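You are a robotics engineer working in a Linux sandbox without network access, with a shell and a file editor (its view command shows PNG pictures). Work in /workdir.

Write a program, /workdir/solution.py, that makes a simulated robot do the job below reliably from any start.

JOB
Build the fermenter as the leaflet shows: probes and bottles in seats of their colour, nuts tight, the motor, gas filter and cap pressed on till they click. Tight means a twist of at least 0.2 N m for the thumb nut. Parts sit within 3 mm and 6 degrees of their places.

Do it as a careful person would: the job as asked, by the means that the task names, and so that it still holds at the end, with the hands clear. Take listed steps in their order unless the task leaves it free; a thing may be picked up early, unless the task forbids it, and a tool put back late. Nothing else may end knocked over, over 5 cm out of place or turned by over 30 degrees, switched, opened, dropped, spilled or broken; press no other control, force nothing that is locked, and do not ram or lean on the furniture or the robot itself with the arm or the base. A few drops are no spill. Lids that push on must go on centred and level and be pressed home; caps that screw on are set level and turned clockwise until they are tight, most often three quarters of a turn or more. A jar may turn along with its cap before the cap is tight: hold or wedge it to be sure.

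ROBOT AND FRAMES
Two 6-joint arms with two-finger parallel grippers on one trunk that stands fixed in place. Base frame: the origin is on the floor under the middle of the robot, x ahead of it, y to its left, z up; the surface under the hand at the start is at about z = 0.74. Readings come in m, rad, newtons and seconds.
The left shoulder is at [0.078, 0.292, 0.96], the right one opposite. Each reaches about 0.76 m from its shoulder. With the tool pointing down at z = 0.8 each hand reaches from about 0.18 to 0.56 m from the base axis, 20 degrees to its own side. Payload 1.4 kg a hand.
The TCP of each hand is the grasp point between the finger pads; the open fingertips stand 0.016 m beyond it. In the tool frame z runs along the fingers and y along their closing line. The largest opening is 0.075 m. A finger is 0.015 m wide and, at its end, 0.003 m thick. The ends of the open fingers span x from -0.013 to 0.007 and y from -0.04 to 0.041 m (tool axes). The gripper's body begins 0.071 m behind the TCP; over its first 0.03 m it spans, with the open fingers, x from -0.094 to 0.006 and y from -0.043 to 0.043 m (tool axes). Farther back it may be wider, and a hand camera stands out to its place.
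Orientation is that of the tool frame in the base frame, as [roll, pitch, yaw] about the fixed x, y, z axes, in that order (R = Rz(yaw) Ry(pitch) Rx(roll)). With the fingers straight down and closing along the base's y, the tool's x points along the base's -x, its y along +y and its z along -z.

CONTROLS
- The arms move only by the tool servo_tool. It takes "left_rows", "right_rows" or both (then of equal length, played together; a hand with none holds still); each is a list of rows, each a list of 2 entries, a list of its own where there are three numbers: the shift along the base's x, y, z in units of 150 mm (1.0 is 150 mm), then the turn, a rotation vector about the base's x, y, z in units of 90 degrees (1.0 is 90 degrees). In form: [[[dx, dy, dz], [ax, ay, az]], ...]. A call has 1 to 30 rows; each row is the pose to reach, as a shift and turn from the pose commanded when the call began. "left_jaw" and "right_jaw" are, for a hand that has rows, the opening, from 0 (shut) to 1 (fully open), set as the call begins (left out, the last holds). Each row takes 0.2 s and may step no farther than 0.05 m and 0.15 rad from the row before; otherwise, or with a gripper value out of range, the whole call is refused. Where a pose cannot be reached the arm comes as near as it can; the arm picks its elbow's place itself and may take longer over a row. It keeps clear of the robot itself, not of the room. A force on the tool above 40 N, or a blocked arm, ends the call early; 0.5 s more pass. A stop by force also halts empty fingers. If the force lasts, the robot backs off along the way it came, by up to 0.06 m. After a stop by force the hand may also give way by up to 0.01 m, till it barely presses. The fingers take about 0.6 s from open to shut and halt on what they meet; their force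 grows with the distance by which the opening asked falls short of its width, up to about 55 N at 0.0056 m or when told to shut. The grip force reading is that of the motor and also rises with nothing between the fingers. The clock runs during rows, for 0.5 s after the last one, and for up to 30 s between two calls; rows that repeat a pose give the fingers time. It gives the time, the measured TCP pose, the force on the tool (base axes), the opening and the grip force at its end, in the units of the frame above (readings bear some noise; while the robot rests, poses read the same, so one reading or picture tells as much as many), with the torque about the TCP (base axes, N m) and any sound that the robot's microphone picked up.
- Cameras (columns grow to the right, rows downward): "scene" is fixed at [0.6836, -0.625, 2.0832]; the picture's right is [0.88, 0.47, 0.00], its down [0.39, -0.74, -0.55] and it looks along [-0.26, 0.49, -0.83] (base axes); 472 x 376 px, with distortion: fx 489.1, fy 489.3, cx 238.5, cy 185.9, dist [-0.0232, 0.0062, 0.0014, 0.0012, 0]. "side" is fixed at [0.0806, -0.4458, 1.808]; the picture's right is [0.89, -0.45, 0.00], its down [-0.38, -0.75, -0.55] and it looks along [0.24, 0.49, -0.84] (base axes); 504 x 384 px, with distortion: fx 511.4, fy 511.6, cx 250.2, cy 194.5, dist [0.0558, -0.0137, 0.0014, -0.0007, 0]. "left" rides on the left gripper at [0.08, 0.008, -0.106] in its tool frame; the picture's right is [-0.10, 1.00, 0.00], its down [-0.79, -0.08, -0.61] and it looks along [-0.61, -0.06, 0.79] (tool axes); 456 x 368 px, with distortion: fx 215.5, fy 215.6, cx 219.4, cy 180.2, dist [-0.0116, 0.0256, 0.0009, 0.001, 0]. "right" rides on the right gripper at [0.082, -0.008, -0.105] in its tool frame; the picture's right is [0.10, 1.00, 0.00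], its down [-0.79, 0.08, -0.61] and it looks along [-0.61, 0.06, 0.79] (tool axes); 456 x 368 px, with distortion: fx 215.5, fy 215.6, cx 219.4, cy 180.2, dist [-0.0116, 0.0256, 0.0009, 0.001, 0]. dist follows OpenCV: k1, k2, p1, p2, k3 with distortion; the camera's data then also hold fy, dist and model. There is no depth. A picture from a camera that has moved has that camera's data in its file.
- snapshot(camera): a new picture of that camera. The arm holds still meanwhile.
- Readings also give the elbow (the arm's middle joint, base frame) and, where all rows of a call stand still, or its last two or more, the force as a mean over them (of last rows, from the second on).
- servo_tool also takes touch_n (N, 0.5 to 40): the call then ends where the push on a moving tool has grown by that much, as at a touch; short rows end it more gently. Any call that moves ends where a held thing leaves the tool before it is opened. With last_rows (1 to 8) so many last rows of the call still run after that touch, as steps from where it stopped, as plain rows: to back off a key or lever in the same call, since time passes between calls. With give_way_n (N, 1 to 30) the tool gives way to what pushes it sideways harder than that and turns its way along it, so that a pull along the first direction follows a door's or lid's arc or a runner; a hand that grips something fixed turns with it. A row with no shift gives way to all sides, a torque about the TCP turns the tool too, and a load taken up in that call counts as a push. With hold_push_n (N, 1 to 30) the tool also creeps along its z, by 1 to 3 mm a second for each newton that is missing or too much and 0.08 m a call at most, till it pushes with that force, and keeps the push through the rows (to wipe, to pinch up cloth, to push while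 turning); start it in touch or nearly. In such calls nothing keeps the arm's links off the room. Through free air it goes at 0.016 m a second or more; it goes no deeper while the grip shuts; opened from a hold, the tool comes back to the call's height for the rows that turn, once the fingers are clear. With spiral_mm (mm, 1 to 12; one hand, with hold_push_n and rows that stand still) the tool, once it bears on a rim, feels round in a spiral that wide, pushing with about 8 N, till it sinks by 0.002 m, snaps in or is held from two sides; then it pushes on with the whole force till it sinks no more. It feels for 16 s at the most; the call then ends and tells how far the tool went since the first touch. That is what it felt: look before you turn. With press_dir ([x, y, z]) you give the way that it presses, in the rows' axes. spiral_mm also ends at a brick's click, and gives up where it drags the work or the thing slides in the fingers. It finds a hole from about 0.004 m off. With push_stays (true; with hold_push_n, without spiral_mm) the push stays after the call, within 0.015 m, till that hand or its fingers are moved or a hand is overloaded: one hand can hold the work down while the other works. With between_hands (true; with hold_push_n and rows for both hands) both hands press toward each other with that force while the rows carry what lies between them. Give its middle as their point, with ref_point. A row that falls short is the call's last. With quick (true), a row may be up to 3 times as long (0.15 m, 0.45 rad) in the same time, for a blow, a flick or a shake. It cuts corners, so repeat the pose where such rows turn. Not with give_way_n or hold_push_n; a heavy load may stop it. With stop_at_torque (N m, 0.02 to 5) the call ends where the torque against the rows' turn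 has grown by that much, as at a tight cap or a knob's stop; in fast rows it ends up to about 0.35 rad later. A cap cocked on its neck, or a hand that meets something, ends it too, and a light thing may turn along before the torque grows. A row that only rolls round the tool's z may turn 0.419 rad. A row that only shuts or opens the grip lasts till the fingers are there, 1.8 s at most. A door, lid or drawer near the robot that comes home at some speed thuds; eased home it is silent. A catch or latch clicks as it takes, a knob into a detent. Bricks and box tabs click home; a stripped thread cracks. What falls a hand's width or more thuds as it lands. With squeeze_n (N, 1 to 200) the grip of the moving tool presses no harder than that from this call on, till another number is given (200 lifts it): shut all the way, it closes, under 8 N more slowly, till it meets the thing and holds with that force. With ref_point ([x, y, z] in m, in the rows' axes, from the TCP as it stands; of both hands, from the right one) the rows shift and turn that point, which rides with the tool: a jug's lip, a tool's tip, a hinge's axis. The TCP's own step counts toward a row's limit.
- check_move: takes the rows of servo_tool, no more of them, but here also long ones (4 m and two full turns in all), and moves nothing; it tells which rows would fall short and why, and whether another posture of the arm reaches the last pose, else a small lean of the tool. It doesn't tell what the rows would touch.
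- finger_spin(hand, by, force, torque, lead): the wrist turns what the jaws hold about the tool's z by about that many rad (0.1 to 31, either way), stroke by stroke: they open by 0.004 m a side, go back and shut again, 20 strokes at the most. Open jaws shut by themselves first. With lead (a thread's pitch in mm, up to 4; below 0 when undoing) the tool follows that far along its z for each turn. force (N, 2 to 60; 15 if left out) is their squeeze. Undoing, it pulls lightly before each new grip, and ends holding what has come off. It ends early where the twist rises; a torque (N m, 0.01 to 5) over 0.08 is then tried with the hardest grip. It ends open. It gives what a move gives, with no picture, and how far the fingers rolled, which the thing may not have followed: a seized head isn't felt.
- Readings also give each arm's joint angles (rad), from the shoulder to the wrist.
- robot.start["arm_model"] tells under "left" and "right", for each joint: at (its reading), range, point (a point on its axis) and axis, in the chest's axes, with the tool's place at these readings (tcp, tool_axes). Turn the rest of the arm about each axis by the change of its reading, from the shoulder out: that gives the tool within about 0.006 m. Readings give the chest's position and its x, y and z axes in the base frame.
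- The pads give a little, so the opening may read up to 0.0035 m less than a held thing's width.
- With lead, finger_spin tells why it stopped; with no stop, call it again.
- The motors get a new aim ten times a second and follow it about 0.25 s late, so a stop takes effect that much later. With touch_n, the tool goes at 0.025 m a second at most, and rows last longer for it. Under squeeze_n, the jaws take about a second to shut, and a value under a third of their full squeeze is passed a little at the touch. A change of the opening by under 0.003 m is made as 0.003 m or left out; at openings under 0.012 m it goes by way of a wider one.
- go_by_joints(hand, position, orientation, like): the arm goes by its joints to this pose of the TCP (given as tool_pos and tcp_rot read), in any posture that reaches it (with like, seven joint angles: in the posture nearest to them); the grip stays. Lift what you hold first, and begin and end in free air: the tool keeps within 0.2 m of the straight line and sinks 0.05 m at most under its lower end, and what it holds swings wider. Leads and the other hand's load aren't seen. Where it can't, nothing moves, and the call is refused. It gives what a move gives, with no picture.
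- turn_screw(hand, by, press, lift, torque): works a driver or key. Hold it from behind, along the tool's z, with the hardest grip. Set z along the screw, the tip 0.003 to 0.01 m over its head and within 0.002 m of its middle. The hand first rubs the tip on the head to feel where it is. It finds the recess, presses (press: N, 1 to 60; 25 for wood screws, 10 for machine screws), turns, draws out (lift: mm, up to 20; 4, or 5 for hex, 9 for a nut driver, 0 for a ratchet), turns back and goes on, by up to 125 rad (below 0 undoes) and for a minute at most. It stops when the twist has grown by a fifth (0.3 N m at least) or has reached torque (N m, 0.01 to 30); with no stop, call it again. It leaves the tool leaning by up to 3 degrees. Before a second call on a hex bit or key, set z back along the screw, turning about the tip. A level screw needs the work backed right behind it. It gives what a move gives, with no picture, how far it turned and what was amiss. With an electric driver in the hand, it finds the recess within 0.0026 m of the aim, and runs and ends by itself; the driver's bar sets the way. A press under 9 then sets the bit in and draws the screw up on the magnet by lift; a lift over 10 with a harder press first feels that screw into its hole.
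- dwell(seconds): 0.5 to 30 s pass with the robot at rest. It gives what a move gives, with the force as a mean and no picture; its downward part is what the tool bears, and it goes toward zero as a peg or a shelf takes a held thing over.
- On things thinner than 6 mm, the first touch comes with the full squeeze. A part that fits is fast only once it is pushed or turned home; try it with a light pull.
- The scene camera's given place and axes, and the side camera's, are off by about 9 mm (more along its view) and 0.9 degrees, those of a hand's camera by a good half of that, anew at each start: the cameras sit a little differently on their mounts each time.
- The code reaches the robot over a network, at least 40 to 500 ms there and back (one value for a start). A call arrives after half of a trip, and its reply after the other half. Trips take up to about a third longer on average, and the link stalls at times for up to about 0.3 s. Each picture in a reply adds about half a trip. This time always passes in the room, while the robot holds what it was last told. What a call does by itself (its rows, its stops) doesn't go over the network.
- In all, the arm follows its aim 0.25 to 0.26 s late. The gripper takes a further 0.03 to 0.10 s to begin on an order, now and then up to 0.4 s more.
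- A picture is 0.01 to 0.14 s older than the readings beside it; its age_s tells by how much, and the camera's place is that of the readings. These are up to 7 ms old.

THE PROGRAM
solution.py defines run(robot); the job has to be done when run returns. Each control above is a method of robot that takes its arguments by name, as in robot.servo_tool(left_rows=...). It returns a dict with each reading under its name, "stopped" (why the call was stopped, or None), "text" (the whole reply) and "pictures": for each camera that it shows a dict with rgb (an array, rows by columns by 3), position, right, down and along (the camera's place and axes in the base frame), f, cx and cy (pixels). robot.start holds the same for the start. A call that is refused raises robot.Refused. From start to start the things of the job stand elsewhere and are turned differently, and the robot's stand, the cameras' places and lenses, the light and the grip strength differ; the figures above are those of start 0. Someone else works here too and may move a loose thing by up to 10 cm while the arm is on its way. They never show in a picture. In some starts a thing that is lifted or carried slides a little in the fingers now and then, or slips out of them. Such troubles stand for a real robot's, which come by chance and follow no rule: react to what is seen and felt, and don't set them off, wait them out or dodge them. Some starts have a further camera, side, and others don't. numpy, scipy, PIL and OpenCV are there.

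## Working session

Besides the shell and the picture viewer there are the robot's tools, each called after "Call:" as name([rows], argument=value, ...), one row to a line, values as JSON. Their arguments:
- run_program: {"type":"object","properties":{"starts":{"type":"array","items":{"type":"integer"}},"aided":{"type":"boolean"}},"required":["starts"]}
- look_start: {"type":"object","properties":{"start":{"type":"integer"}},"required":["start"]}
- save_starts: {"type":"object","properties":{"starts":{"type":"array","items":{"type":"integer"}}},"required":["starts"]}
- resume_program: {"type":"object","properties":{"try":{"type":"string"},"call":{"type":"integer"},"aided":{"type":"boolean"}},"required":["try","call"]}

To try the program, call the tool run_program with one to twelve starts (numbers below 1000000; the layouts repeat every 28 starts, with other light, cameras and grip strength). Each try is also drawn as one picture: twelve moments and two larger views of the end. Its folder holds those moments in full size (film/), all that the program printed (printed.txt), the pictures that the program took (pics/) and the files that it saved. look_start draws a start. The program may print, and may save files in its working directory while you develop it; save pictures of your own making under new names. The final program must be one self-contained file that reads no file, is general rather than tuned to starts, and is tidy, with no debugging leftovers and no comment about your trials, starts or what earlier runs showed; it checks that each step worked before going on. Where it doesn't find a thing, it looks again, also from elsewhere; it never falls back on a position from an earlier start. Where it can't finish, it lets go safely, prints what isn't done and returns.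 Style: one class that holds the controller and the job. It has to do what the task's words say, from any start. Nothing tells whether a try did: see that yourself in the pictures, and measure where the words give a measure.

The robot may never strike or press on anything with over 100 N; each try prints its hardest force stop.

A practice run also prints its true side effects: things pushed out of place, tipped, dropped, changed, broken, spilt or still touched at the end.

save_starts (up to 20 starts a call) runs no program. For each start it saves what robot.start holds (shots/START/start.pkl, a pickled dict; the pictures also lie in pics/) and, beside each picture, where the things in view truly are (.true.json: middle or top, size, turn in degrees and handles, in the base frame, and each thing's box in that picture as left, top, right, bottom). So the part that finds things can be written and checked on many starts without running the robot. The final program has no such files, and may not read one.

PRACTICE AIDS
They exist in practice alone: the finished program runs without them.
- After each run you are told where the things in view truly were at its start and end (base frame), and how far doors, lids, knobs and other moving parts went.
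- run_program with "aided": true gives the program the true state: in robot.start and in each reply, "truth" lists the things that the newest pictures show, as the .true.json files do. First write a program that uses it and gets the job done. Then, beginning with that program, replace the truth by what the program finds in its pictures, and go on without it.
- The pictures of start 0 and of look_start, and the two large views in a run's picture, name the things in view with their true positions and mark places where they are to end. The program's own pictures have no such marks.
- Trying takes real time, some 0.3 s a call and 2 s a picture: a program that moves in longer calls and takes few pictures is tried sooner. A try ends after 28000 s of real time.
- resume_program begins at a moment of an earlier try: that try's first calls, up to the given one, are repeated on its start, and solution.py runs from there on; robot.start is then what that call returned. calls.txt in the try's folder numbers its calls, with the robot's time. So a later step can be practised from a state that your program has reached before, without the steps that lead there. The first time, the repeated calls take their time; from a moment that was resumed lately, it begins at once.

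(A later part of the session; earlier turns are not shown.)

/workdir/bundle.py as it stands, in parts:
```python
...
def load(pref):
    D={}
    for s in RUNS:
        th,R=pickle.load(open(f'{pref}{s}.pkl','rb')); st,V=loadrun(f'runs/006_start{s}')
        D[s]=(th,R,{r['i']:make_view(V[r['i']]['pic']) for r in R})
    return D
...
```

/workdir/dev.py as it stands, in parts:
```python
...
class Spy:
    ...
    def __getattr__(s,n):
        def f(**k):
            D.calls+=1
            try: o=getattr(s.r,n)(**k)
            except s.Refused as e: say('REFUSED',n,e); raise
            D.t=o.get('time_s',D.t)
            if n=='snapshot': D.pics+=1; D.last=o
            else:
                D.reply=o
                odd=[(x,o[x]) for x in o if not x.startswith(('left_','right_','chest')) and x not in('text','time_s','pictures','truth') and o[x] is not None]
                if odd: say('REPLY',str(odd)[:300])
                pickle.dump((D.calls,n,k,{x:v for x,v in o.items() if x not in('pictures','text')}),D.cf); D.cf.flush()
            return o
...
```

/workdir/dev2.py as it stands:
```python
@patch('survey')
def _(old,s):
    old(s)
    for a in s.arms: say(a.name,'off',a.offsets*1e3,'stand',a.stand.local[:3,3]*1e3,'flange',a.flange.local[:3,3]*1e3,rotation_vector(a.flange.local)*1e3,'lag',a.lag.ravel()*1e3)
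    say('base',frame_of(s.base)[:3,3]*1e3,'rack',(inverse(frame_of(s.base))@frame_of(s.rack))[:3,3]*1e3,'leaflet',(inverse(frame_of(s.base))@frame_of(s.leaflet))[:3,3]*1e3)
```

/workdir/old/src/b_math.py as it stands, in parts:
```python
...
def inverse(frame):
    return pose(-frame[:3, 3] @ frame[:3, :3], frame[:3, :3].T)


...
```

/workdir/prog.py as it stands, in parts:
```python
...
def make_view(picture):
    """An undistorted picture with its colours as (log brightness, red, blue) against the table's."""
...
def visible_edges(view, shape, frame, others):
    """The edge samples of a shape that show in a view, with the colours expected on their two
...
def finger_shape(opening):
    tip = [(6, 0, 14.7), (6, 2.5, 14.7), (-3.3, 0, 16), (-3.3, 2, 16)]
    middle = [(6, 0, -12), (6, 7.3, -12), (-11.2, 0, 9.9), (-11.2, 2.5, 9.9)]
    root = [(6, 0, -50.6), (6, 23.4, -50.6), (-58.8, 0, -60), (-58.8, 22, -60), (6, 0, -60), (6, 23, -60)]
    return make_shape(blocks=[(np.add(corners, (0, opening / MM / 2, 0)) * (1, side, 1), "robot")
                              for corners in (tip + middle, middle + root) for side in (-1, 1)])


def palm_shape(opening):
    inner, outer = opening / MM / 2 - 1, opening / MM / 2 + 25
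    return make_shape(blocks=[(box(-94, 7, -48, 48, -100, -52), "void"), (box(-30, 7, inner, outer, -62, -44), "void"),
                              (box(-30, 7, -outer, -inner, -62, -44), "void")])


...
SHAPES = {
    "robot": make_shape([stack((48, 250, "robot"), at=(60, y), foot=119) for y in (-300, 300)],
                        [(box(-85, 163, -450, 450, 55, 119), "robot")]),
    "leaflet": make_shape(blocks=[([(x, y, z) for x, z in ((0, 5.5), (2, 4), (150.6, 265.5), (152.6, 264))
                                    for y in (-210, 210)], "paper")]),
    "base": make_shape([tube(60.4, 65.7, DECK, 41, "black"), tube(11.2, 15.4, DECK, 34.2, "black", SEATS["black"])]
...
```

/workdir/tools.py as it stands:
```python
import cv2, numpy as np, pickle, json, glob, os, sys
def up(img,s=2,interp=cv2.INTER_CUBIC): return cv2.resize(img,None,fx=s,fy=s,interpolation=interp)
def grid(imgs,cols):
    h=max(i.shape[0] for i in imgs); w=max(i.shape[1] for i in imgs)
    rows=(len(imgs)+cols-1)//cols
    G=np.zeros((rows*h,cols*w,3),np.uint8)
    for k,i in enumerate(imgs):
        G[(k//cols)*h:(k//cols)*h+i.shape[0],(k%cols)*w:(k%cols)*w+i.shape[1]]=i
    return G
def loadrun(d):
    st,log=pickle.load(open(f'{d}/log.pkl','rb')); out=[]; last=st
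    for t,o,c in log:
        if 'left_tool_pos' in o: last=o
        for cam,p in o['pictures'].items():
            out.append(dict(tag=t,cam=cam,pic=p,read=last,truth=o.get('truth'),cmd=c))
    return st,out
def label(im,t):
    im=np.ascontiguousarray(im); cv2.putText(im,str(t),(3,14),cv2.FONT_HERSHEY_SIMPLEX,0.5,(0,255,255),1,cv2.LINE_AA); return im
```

Call:
run_program(starts=[27], aided=true)

```text
start 27: the program ran to its end; ended at 337 s after 120 calls; force stops 0; side effects: none; picture: runs/012_start27/film.png
truly, at the start (base frame, m): culture vessel middle [0.474, 0.375, 0.792], turned 167.0 degrees; baffle cage middle [0.458, 0.646, 0.784], turned 73.0 degrees; sealing ring middle [0.285, 0.407, 0.748], turned -105.0 degrees; fermenter head middle [0.244, 0.606, 0.755], turned 104.0 degrees; stirrer middle [0.499, -0.052, 0.812], turned -142.0 degrees; blue acidity probe middle [0.431, -0.188, 0.83], turned -90.0 degrees; yellow temperature probe middle [0.431, -0.098, 0.83], turned -90.0 degrees; black sampling tube middle [0.431, -0.278, 0.823], turned -90.0 degrees; green gas tube middle [0.431, -0.143, 0.827], turned -90.0 degrees; red condenser middle [0.431, -0.233, 0.886], turned -90.0 degrees; acid bottle middle [0.3, -0.106, 0.778], turned -97.0 degrees; alkali bottle middle [0.226, -0.327, 0.778], turned 76.0 degrees; inoculum vial middle [0.323, -0.277, 0.772], turned -83.0 degrees; thumb nut middle [0.334, -0.048, 0.749], turned 143.0 degrees; thumb nut middle [0.176, 0.092, 0.749], turned -102.0 degrees; thumb nut middle [0.235, -0.091, 0.749], turned 170.0 degrees
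truly, at the end (base frame, m): culture vessel middle [0.474, 0.375, 0.792], turned 167.0 degrees; baffle cage middle [0.458, 0.646, 0.784], turned 73.0 degrees; sealing ring middle [0.285, 0.407, 0.748], turned -105.0 degrees; fermenter head middle [0.244, 0.606, 0.755], turned 104.0 degrees; stirrer middle [0.499, -0.052, 0.812], turned -142.0 degrees; blue acidity probe middle [0.431, -0.188, 0.83], turned -90.0 degrees; yellow temperature probe middle [0.431, -0.098, 0.83], turned -90.0 degrees; black sampling tube middle [0.431, -0.278, 0.823], turned -90.0 degrees; green gas tube middle [0.431, -0.143, 0.827], turned -90.0 degrees; red condenser middle [0.431, -0.233, 0.886], turned -90.0 degrees; acid bottle middle [0.3, -0.106, 0.778], turned -97.0 degrees; alkali bottle middle [0.226, -0.327, 0.778], turned 76.0 degrees; inoculum vial middle [0.323, -0.277, 0.772], turned -83.0 degrees; thumb nut middle [0.334, -0.048, 0.749], turned 143.0 degrees; thumb nut middle [0.176, 0.092, 0.749], turned -102.0 degrees; thumb nut middle [0.235, -0.091, 0.749], turned 170.0 degrees
```

```bash
cd /workdir; cut -c1-200 runs/012_start27/log.txt; head -5 runs/012_start27/calls.txt | cut -c1-200; tail -2 runs/012_start27/calls.txt | cut -c1-200
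```

```text
[3 p0 5s c1] REPLY [("right joints allow a turn about the tool's z of", [2.094, -2.094])]
[4 p0 9s c1] REPLY [("left joints allow a turn about the tool's z of", [1.745, -2.618])]
[5 p1 9s c1] look l 
[5 p1 9s c2] locate base False 0.08@448,-156 0.05@444,-134 0.21@620,172 0.06@452,-168 err 
[6 p1 15s c2] REPLY [("left joints allow a turn about the tool's z of", [3.665, -0.524])]
[7 p2 15s c2] look l 
[7 p2 15s c4] locate base True 0.78@348,148 0.78@336,156 0.78@333,161 0.78@324,166 err 
[8 p2 20s c4] REPLY [("left joints allow a turn about the tool's z of", [2.618, -1.745])]
[9 p3 20s c4] look l base:0.73/425/2.1
[10 p3 23s c4] REPLY [("left joints allow a turn about the tool's z of", [1.571, -2.967])]
[11 p4 23s c4] look l base:0.71/402/1.1
[12 p4 28s c4] REPLY [("left joints allow a turn about the tool's z of", [1.047, -3.316])]
[13 p5 28s c5] look l base:0.75/252/0.9
[14 p5 32s c5] REPLY [("left joints allow a turn about the tool's z of", [1.571, -2.618])]
[15 p5 36s c5] REPLY [("left joints allow a turn about the tool's z of", [2.094, -2.094])]
[16 p5 40s c5] REPLY [("right joints allow a turn about the tool's z of", [1.396, -2.793])]
[17 p5 43s c5] REPLY [("right joints allow a turn about the tool's z of", [1.047, -3.142])]
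[18 p6 43s c5] look r base:0.73/430/8.5
[19 p6 49s c5] REPLY [("right joints allow a turn about the tool's z of", [3.665, -0.524])]
[20 p7 49s c5] look r base:0.77/396/1.1
[21 p7 55s c6] REPLY [("right joints allow a turn about the tool's z of", [1.047, -0.349])]
[22 p8 55s c6] look r base:0.65/453/1.4
[23 p8 59s c6] REPLY [("right joints allow a turn about the tool's z of", [2.443, -1.92])]
[24 p9 59s c6] look r base:0.80/418/0.7
[25 p9 64s c6] REPLY [("right joints allow a turn about the tool's z of", [1.571, -2.793])]
[26 p10 64s c6] look r 
[27 p10 69s c7] REPLY [("right joints allow a turn about the tool's z of", [3.316, -0.873])]
[28 p11 69s c7] look r base:0.63/246/1.7
[29 p11 73s c7] REPLY [("right joints allow a turn about the tool's z of", [2.618, -1.745])]
[30 p12 73s c7] look r base:0.82/90/1.5
[30 p12 73s c9] locate rack True 0.74@438,-99 0.74@438,-99 0.74@438,-99 0.43@437,-133 err 
[30 p12 73s c10] locate leaflet True 0.49@402,-83 0.51@402,-82 0.35@403,-135 0.37@402,-193 err 
[31 p12 80s c11] REPLY [("right joints allow a turn about the tool's z of", [2.094, -2.094])]
[32 p13 80s c11] look r 
[33 p13 84s c11] REPLY [("right joints allow a turn about the tool's z of", [1.047, -3.316])]
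[34 p14 84s c11] look r 
[35 p14 89s c11] REPLY [("right joints allow a turn about the tool's z of", [1.571, -2.793])]
[36 p15 89s c11] look r base:0.81/316/0.7 rack:0.56/25/0.6
[37 p15 94s c12] REPLY [("right joints allow a turn about the tool's z of", [2.443, -1.571])]
[38 p16 94s c12] look r base:0.73/267/0.5
[39 p16 98s c12] REPLY [("right joints allow a turn about the tool's z of", [2.269, -1.92])]
[40 p16 102s c12] REPLY [("right joints allow a turn about the tool's z of", [2.094, -2.094])]
[41 p16 106s c12] REPLY [("left joints allow a turn about the tool's z of", [2.269, -1.92])]
[42 p17 106s c12] look l 
[43 p17 109s c12] REPLY [("left joints allow a turn about the tool's z of", [2.967, -1.396])]
[44 p18 109s c12] look l 
[45 p18 113s c13] REPLY [("left joints allow a turn about the tool's z of", [2.967, -1.222])]
[46 p19 113s c13] look l 
[47 p19 116s c13] REPLY [("left joints allow a turn about the tool's z of", [3.142, -1.047])]
[48 p20 116s c13] look l base:0.79/116/1.1
[49 p20 121s c13] REPLY [("left joints allow a turn about the tool's z of", [1.571, -2.618])]
[50 p21 121s c13] look l 
[51 p21 126s c13] REPLY [("left joints allow a turn about the tool's z of", [1.222, -3.142])]
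[52 p22 126s c13] look l base:0.91/10/0.6
[53 p22 131s c14] REPLY [("left joints allow a turn about the tool's z of", [2.618, -1.571])]
[54 p23 131s c14] look l 
[54 p23 131s c14] locate condenser True 0.16@438,-100 0.08@438,-145 0.05@438,-190 0.44@438,-235 0.10@438,-280 err [ 6.8 -2.4 -0.1]
[54 p23 131s c14] locate yellow probe True 0.79@438,-100 0.01@438,-145 0.03@438,-190 0.03@438,-280 err [ 6.2 -2.4 -0.5]
[54 p23 131s c14] locate green tube True 0.64@438,-145 0.03@438,-190 0.12@438,-280 err [ 6.4 -2.3 -0.4]
[54 p23 131s c14] locate blue probe True 0.62@438,-191 0.07@438,-280 err [ 6.6 -2.4 -0.4]
[54 p23 131s c14] locate black tube True 0.65@438,-280 err [ 6.8 -2.  -0.2]
[54 p23 131s c16] locate ring True 0.72@294,407 0.72@294,407 0.72@294,407 0.72@294,407 err [ 8.9 -0.3  0. ]
[54 p23 131s c21] locate head True 0.78@267,610 0.78@267,610 0.78@267,610 0.78@267,610 err [22.6  4.5  0. ]
[54 p23 131s c22] locate vessel True 0.84@483,375 0.85@483,375 0.08@556,218 0.07@574,214 err [ 8.9 -0.1  0.6]
[54 p23 131s c24] locate cage True 0.81@468,647 0.04@580,250 0.08@610,254 0.07@580,220 err [ 9.7  1.4 -0.1]
[54 p23 131s c25] locate acid bottle True 0.81@307,-106 0.81@307,-106 0.03@196,-612 0.03@184,-610 err [ 6.6 -0.3 -0. ]
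[54 p23 131s c26] locate alkali bottle True 0.84@232,-329 0.03@196,-612 0.03@184,-610 0.01@208,-614 err [ 6.2 -2.4  0. ]
[54 p23 131s c28] locate motor True 0.04@484,-622 0.71@609,-235 0.05@472,-620 0.71@609,-235 err 
[54 p23 131s c34] locate stirrer False 0.10@438,-55 0.05@538,198 0.08@540,186 0.07@528,254 0.03@346,-564 0.17@695,279 0.26@560,262 0.16@707,281 0.26@560,259 err 
[54 p23 131s c38] locate vial False 0.02@364,-628 0.02@376,-630 0.01@456,-630 0.02@470,-630 0.26@343,-657 0.22@329,-657 0.28@355,-659 0.23@315,-657 err 
[54 p23 131s c40] locate filter False 0.11@568,252 0.10@578,260 0.07@560,242 0.10@572,132 err 
[54 p23 131s c41] locate cap True 0.86@277,-200 0.86@277,-200 0.86@277,-200 0.00@306,-106 err 
[54 p23 131s c42] locate nut True 0.75@241,-93 0.73@340,-50 0.51@182,91 0.73@340,-50 err [ 6.1 -1.9  0.5]
[54 p23 131s c43] locate nut True 0.73@340,-50 0.51@182,91 0.73@340,-50 0.51@182,91 err [ 6.4 -2.2  0.5]
[54 p23 131s c44] locate nut True 0.51@182,91 0.51@182,91 0.79@241,-93 0.00@304,-104 err [ 6.2 -1.7  0.5]
[55 p23 164s c44] REPLY [("left joints allow a turn about the tool's z of", [1.571, -2.793])]
[56 p24 164s c44] look l base:0.65/63/0.3 vessel:0.61/109/0.3 cage:0.81/206/0.6
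[57 p24 169s c44] REPLY [("left joints allow a turn about the tool's z of", [2.443, -1.745])]
[58 p25 169s c44] look l vessel:0.95/46/1.5
[59 p25 174s c44] REPLY [("left joints allow a turn about the tool's z of", [1.745, -2.793])]
[60 p26 174s c45] look l base:0.68/64/1.4 ring:0.72/103/0.4 head:0.76/146/0.4
[61 p26 178s c45] REPLY [("left joints allow a turn about the tool's z of", [1.047, -3.316])]
[62 p27 178s c45] look l base:0.69/188/0.1 ring:0.83/120/0.4 head:0.79/164/0.3
[63 p27 183s c45] REPLY [("left joints allow a turn about the tool's z of", [2.094, -2.094])]
[64 p28 183s c45] look l base:0.23/20/0.2 vessel:0.91/143/0.3
[65 p28 187s c46] REPLY [("left joints allow a turn about the tool's z of", [3.316, -0.873])]
[66 p29 187s c46] look l base:0.72/246/0.2 rack:0.71/35/0.1 conden:0.45/21/0.5 acid b:0.80/28/0.6
[67 p29 191s c46] REPLY [("left joints allow a turn about the tool's z of", [3.142, -0.873])]
[68 p29 194s c46] REPLY [("left joints allow a turn about the tool's z of", [3.142, -0.873])]
[69 p30 194s c46] look l cage:0.85/209/1.1 head:0.99/31/0.6
[70 p30 198s c46] REPLY [("left joints allow a turn about the tool's z of", [2.094, -2.094])]
[71 p30 202s c46] REPLY [("right joints allow a turn about the tool's z of", [0.524, -1.047])]
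[72 p31 202s c46] look r 
[73 p31 206s c47] REPLY [("right joints allow a turn about the tool's z of", [2.618, -1.745])]
[74 p31 210s c47] REPLY [("right joints allow a turn about the tool's z of", [4.014, -0.175])]
[75 p32 210s c47] look r rack:0.70/51/0.5 green :0.64/13/0.5 black :0.79/13/0.4 blue p:0.69/17/0.3 conden:0.63/16/0.3 alkali:0.87/47/1.1
[76 p32 215s c47] REPLY [("right joints allow a turn about the tool's z of", [2.094, -2.094])]
[77 p32 218s c47] REPLY [("right joints allow a turn about the tool's z of", [0.698, -3.491])]
[78 p33 218s c47] look r 
[79 p33 223s c48] REPLY [("right joints allow a turn about the tool's z of", [2.618, -1.571])]
[80 p33 227s c48] REPLY [("right joints allow a turn about the tool's z of", [3.84, -0.349])]
[81 p34 227s c48] look r rack:0.80/49/0.2 black :0.86/17/0.2 conden:0.50/13/0.1 alkali:0.00/4/0.0
[82 p34 232s c48] REPLY [("right joints allow a turn about the tool's z of", [1.745, -2.443])]
[83 p35 232s c48] look r 
[84 p35 236s c48] REPLY [("right joints allow a turn about the tool's z of", [1.745, -2.618])]
[85 p36 236s c48] look r base:0.49/5/0.9 rack:0.62/63/0.5 green :0.72/28/0.7 black :0.82/10/0.1 blue p:0.71/31/0.3 yellow:0.92/25/0.7 conden:0.51/24/0.2 cap:0.92/21/0.6 acid b:0.93/16/0.3 alkali:0.79/
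[86 p36 240s c49] REPLY [("right joints allow a turn about the tool's z of", [0.873, -0.873])]
[87 p37 240s c49] look r rack:0.86/39/0.2 black :0.77/30/0.2 blue p:0.38/10/0.3 conden:0.41/26/0.4
[87 p37 240s c57] locate stirrer False 0.02@439,-54 0.05@534,208 0.04@534,192 0.07@524,258 0.06@536,172 0.20@693,279 0.25@565,268 0.18@705,281 0.20@554,257 err 
[87 p37 240s c61] locate vial False 0.00@460,-626 0.01@482,-626 0.00@448,-624 0.02@520,-624 0.29@445,-657 0.30@433,-655 0.28@457,-655 0.27@479,-655 err 
[87 p37 240s c63] locate filter False 0.11@560,256 0.10@572,254 0.08@562,244 0.11@572,132 err 
[88 p37 257s c63] REPLY [("right joints allow a turn about the tool's z of", [0.873, 0.0])]
[89 p37 262s c63] REPLY [("right joints allow a turn about the tool's z of", [3.491, -0.698])]
[90 p38 262s c64] look r rack:0.72/50/0.4 black :0.76/12/0.1 alkali:0.88/63/0.3
[91 p38 268s c64] REPLY [("right joints allow a turn about the tool's z of", [0.873, -3.491])]
[92 p39 268s c64] look r 
[93 p39 272s c64] REPLY [("right joints allow a turn about the tool's z of", [1.92, -2.269])]
[94 p40 272s c64] look r 
[95 p40 277s c64] REPLY [("right joints allow a turn about the tool's z of", [1.571, -2.967])]
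[96 p41 277s c65] look r base:0.69/304/0.9 rack:0.69/41/0.4 nut:0.85/6/0.7 nut:0.87/18/0.5 green :0.69/16/0.1 blue p:0.78/9/0.2 yellow:0.87/14/0.1 acid b:0.83/33/0.1 alkali:0.87/36/0.6
[97 p41 282s c65] REPLY [("right joints allow a turn about the tool's z of", [0.873, -3.316])]
[98 p42 282s c65] look r rack:0.85/34/0.4 alkali:0.66/49/0.5
[99 p42 287s c65] REPLY [("right joints allow a turn about the tool's z of", [2.618, -1.571])]
[100 p42 292s c65] REPLY [("right joints allow a turn about the tool's z of", [3.665, -0.349])]
[101 p43 292s c65] look r base:0.74/157/0.2 rack:0.91/54/0.5 green :0.79/26/0.2 black :0.69/32/0.9 blue p:0.74/35/0.2 yellow:0.91/19/0.2 conden:0.64/39/0.2 acid b:0.84/42/0.2
[102 p43 296s c66] REPLY [("right joints allow a turn about the tool's z of", [0.0, -0.349])]
[103 p43 300s c66] REPLY [("right joints allow a turn about the tool's z of", [2.443, -1.745])]
[104 p43 303s c66] REPLY [("right joints allow a turn about the tool's z of", [2.094, -2.094])]
[105 p44 303s c66] look r motor:0.78/56/1.0
[106 p44 308s c66] REPLY [("right joints allow a turn about the tool's z of", [2.094, -2.094])]
[107 p44 311s c66] REPLY [("left joints allow a turn about the tool's z of", [2.793, -1.571])]
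[108 p45 311s c66] look l base:0.80/71/0.6 vessel:0.87/108/0.4 ring:0.66/98/0.3 head:0.85/155/0.4
[109 p45 315s c66] REPLY [("left joints allow a turn about the tool's z of", [2.793, -1.396])]
[110 p46 315s c66] look l vessel:0.89/98/1.2
[111 p46 319s c67] REPLY [("left joints allow a turn about the tool's z of", [2.967, -1.222])]
[112 p47 319s c67] look l cage:0.81/221/0.4 head:0.89/177/0.1
[113 p47 324s c67] REPLY [("left joints allow a turn about the tool's z of", [1.222, -2.967])]
[114 p48 324s c67] look l base:0.70/143/0.6 ring:0.74/130/0.3 head:0.86/158/0.4
[115 p48 329s c67] REPLY [("left joints allow a turn about the tool's z of", [2.793, -1.222])]
[116 p49 329s c67] look l cage:0.81/214/0.7
[117 p49 334s c68] REPLY [("left joints allow a turn about the tool's z of", [1.745, -2.443])]
[118 p50 334s c68] look l base:0.94/16/0.3 vessel:0.84/87/0.5
[119 p50 337s c68] REPLY [("left joints allow a turn about the tool's z of", [1.047, -3.142])]
[120 p51 337s c68] look l base:0.77/348/0.2 vessel:0.75/93/0.2 cage:0.81/245/0.6 ring:0.62/149/0.1 head:0.96/16/0.2
[120 p51 337s c75] locate stirrer False 0.08@439,-55 0.05@538,218 0.04@534,202 0.05@536,188 0.05@524,212 0.15@816,-654 0.15@802,-656 0.13@828,-656 0.15@791,-654 err 
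[120 p51 337s c79] locate vial False 0.00@320,-626 0.00@308,-624 0.00@296,-626 0.00@282,-624 0.26@265,-655 0.26@253,-657 0.26@277,-657 0.25@241,-655 err 
[120 p51 337s c82] locate filter False 0.14@568,256 0.07@566,182 0.08@564,196 0.12@580,258 err 
[120 p51 337s c82] left off [  5.1  10.    1.8 -41.8   9.9 -43.3] stand [18.1 -3.   2.7] flange [ 1.  -0.5  1.6] [0.8 0.5 1.3] lag [ 1.2 20.4 13.1 10.8 18.7 12.6  4.  17.1 26.  13.3 18.2 15.3]
[120 p51 337s c82] right off [ 1.1 -8.5 -0.2 10.  19.1 -3.2] stand [9.3 1.  0.8] flange [0.4 0.3 0. ] [ 2.9  2.1 -0.2] lag [ 8.7 18.4 14.1 11.  10.6 13.9  4.4 20.4 16.8 17.2 13.3 12.9]
[120 p51 337s c82] base [338.9 150.1 740. ] rack [ 100.5 -249.4   -0. ] leaflet [  63.6 -232.1   -0.1]
[120 p51 337s c82] END mem 314
1 0.9 s go_by_joints
2 1.8 s go_by_joints
3 5.3 s servo_tool
4 8.7 s servo_tool
5 8.9 s snapshot
119 337.0 s servo_tool
120 337.2 s snapshot
```

```bash
cd /workdir; sed -i "s/x.startswith(('left_','right_','chest'))/x.startswith(('left_','right_','chest','left joints allow','right joints allow'))/" dev.py
cat > ov.py <<'E'
"""ov.py run 'idx list' cols scale [crop cx,cy,w,h in flipped px] [raw]"""
import sys,pickle,glob
from prog import *
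from tools import up,grid,label
def looks(d):
    d=glob.glob(f'runs/{d}*')[0] if not d.startswith('runs') else d
    f=open(d+'/looks.pkl','rb'); L={}
    while 1:
        try: l=pickle.load(f)
        except Exception: return L
        L[l['n']]=l
def mkview(l):
    p=dict(l['pic']); p['rgb']=cv2.imdecode(p['rgb'],1); v=make_view(p); v.camera=l['camera']; v.tool=inverse(l['camera'])@l['tool']; v.hand=finger_shape(l['opening']),palm_shape(l['opening']); return v
def draw(l,s,raw=False,crop=None):
    v=mkview(l); im=np.ascontiguousarray(up((v.rgb[...,::-1]*300).clip(0,255).astype(np.uint8),s))
    sc=[(SHAPES[n],f) for n,f,k in l['things'] if k]+[(h,l['tool']) for h in v.hand]
    if not raw:
        for i,(sh,f) in enumerate(sc):
            e=visible_edges(v,sh,f,sc[:i]+sc[i+1:])
            for x,y in (e.pixels+.5)*s-.5: cv2.circle(im,(round(x),round(y)),1 if s>2.5 else 0,(0,255,0) if i<len(sc)-2 else (255,0,255),-1)
    im=im[::-1,::-1]
    if crop: x,y,w,h=crop; im=im[int(max(0,y-h/2)*s):int((y+h/2)*s),int(max(0,x-w/2)*s):int((x+w/2)*s)]
    return label(im,l['n'])
if __name__=='__main__':
    L=looks(sys.argv[1]); s=float(sys.argv[4]); crop=[eval(a) for a in sys.argv[5:] if ',' in a]
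    cv2.imwrite('v/a.png',grid([draw(L[i],s,'raw' in sys.argv,crop and crop[0]) for i in eval(sys.argv[2]) if i in L],int(sys.argv[3])))
E
python ov.py 012 "range(1,21)" 5 0.7
```

```text
(no output)
```

View /workdir/v/a.png

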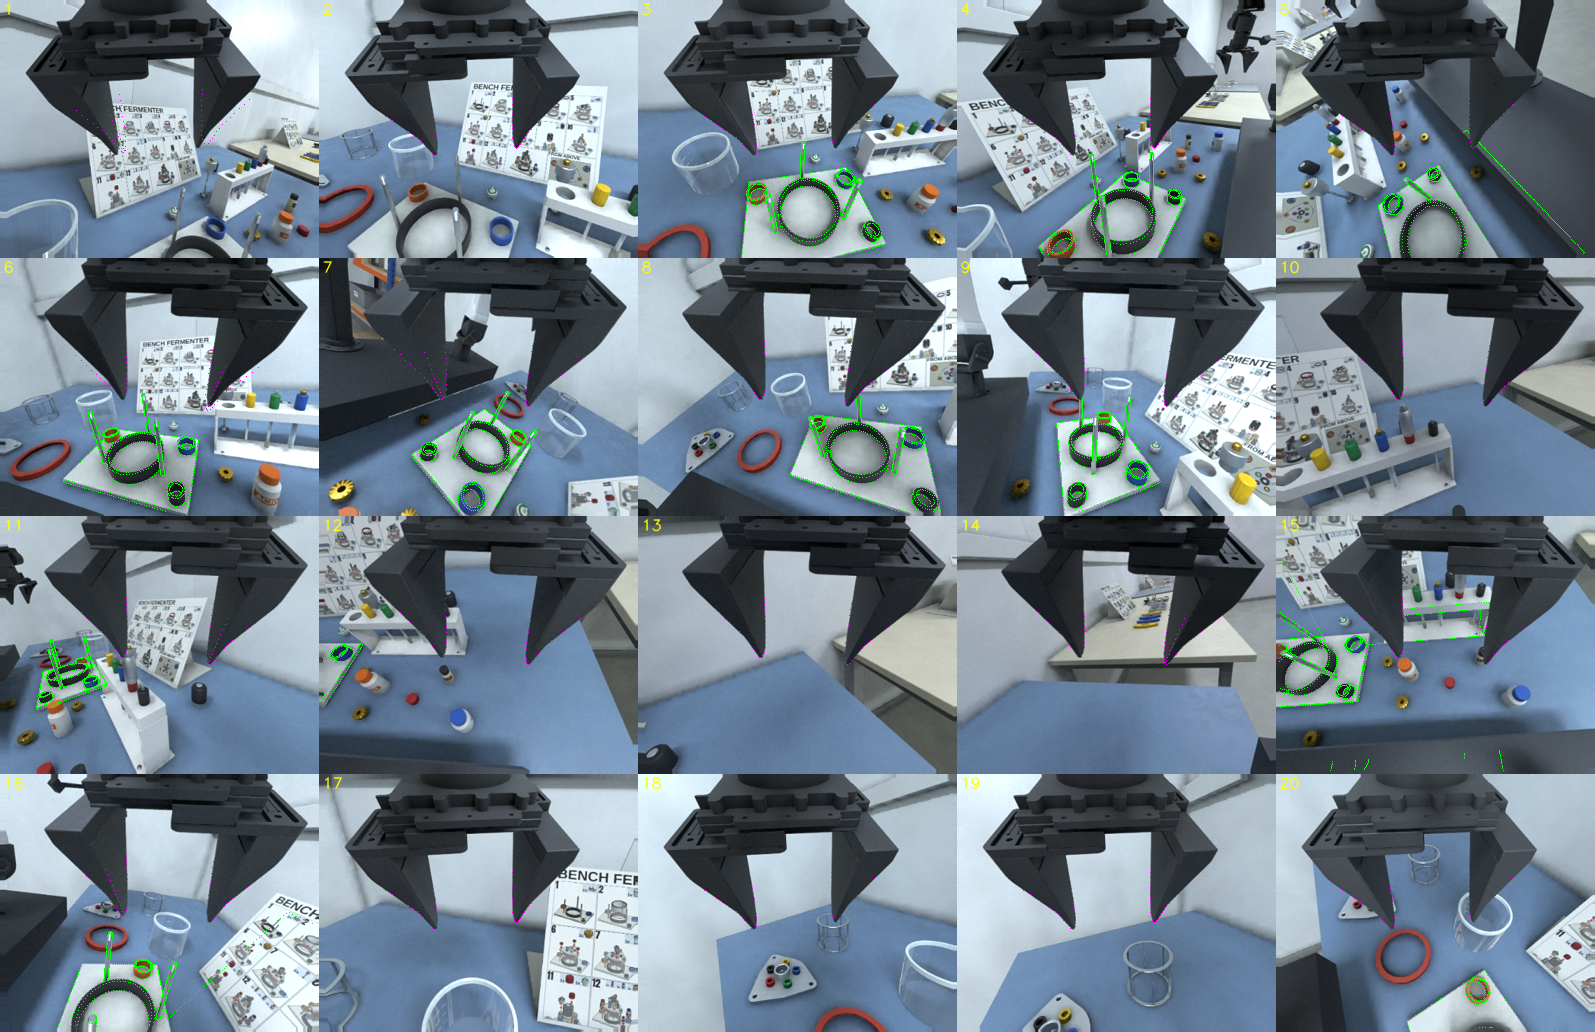

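```bash
cd /workdir; cat > lay.py <<'E'
import json,glob,numpy as np
def truth(s):
    T=[]
    for f in glob.glob(f'/workdir/shots/{s}/pics/*.true.json'):
        for t in json.load(open(f))['things']:
            if not any(u['name']==t['name'] and u['centre']==t['centre'] for u in T): T.append(t)
    return T
if __name__=='__main__':
    import cv2
    im=np.full((420,1700,3),255,np.uint8)
    for s in range(28):
        T=truth(s); Y=[t for t in T if 'yellow' in t['name']][0]['centre']; B=np.array(Y[:2])+(-.10025,.24835)
        for t in T:
            c={'cul':(255,0,0),'baf':(128,128,128),'sea':(0,0,255),'fer':(0,160,0),'sti':(255,0,255)}.get(t['name'][:3],(0,0,0))
            if any(k in t['name'] for k in('probe','tube','cond')): continue
            x,y=t['centre'][:2]
            cv2.circle(im,(int(450-y*500),int(420-x*500)),2,c,-1); cv2.circle(im,(int(1280-(y-B[1])*500),int(420-(x-B[0]+.38)*500)),2,c,-1)
    cv2.rectangle(im,(450-420,420-390),(450+330,420-75),(0,200,200)); cv2.rectangle(im,(1280-67,420-239),(1280+67,420-146),(0,200,200))
    cv2.imwrite('v/a.png',im)
    for s in range(12): print(s, sorted((t['name'],t['centre']) for t in truth(s))[:1], sorted((t['name'],t['centre']) for t in truth(s+28))[:1])
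E
python lay.py | head -4
```

```text
0 [('acid bottle', [0.394, -0.255, 0.778])] [('acid bottle', [0.394, -0.255, 0.778])]
1 [('acid bottle', [0.389, -0.128, 0.778])] [('acid bottle', [0.389, -0.128, 0.778])]
2 [('acid bottle', [0.291, -0.305, 0.778])] [('acid bottle', [0.291, -0.305, 0.778])]
3 [('acid bottle', [0.345, -0.217, 0.778])] [('acid bottle', [0.345, -0.217, 0.778])]
```

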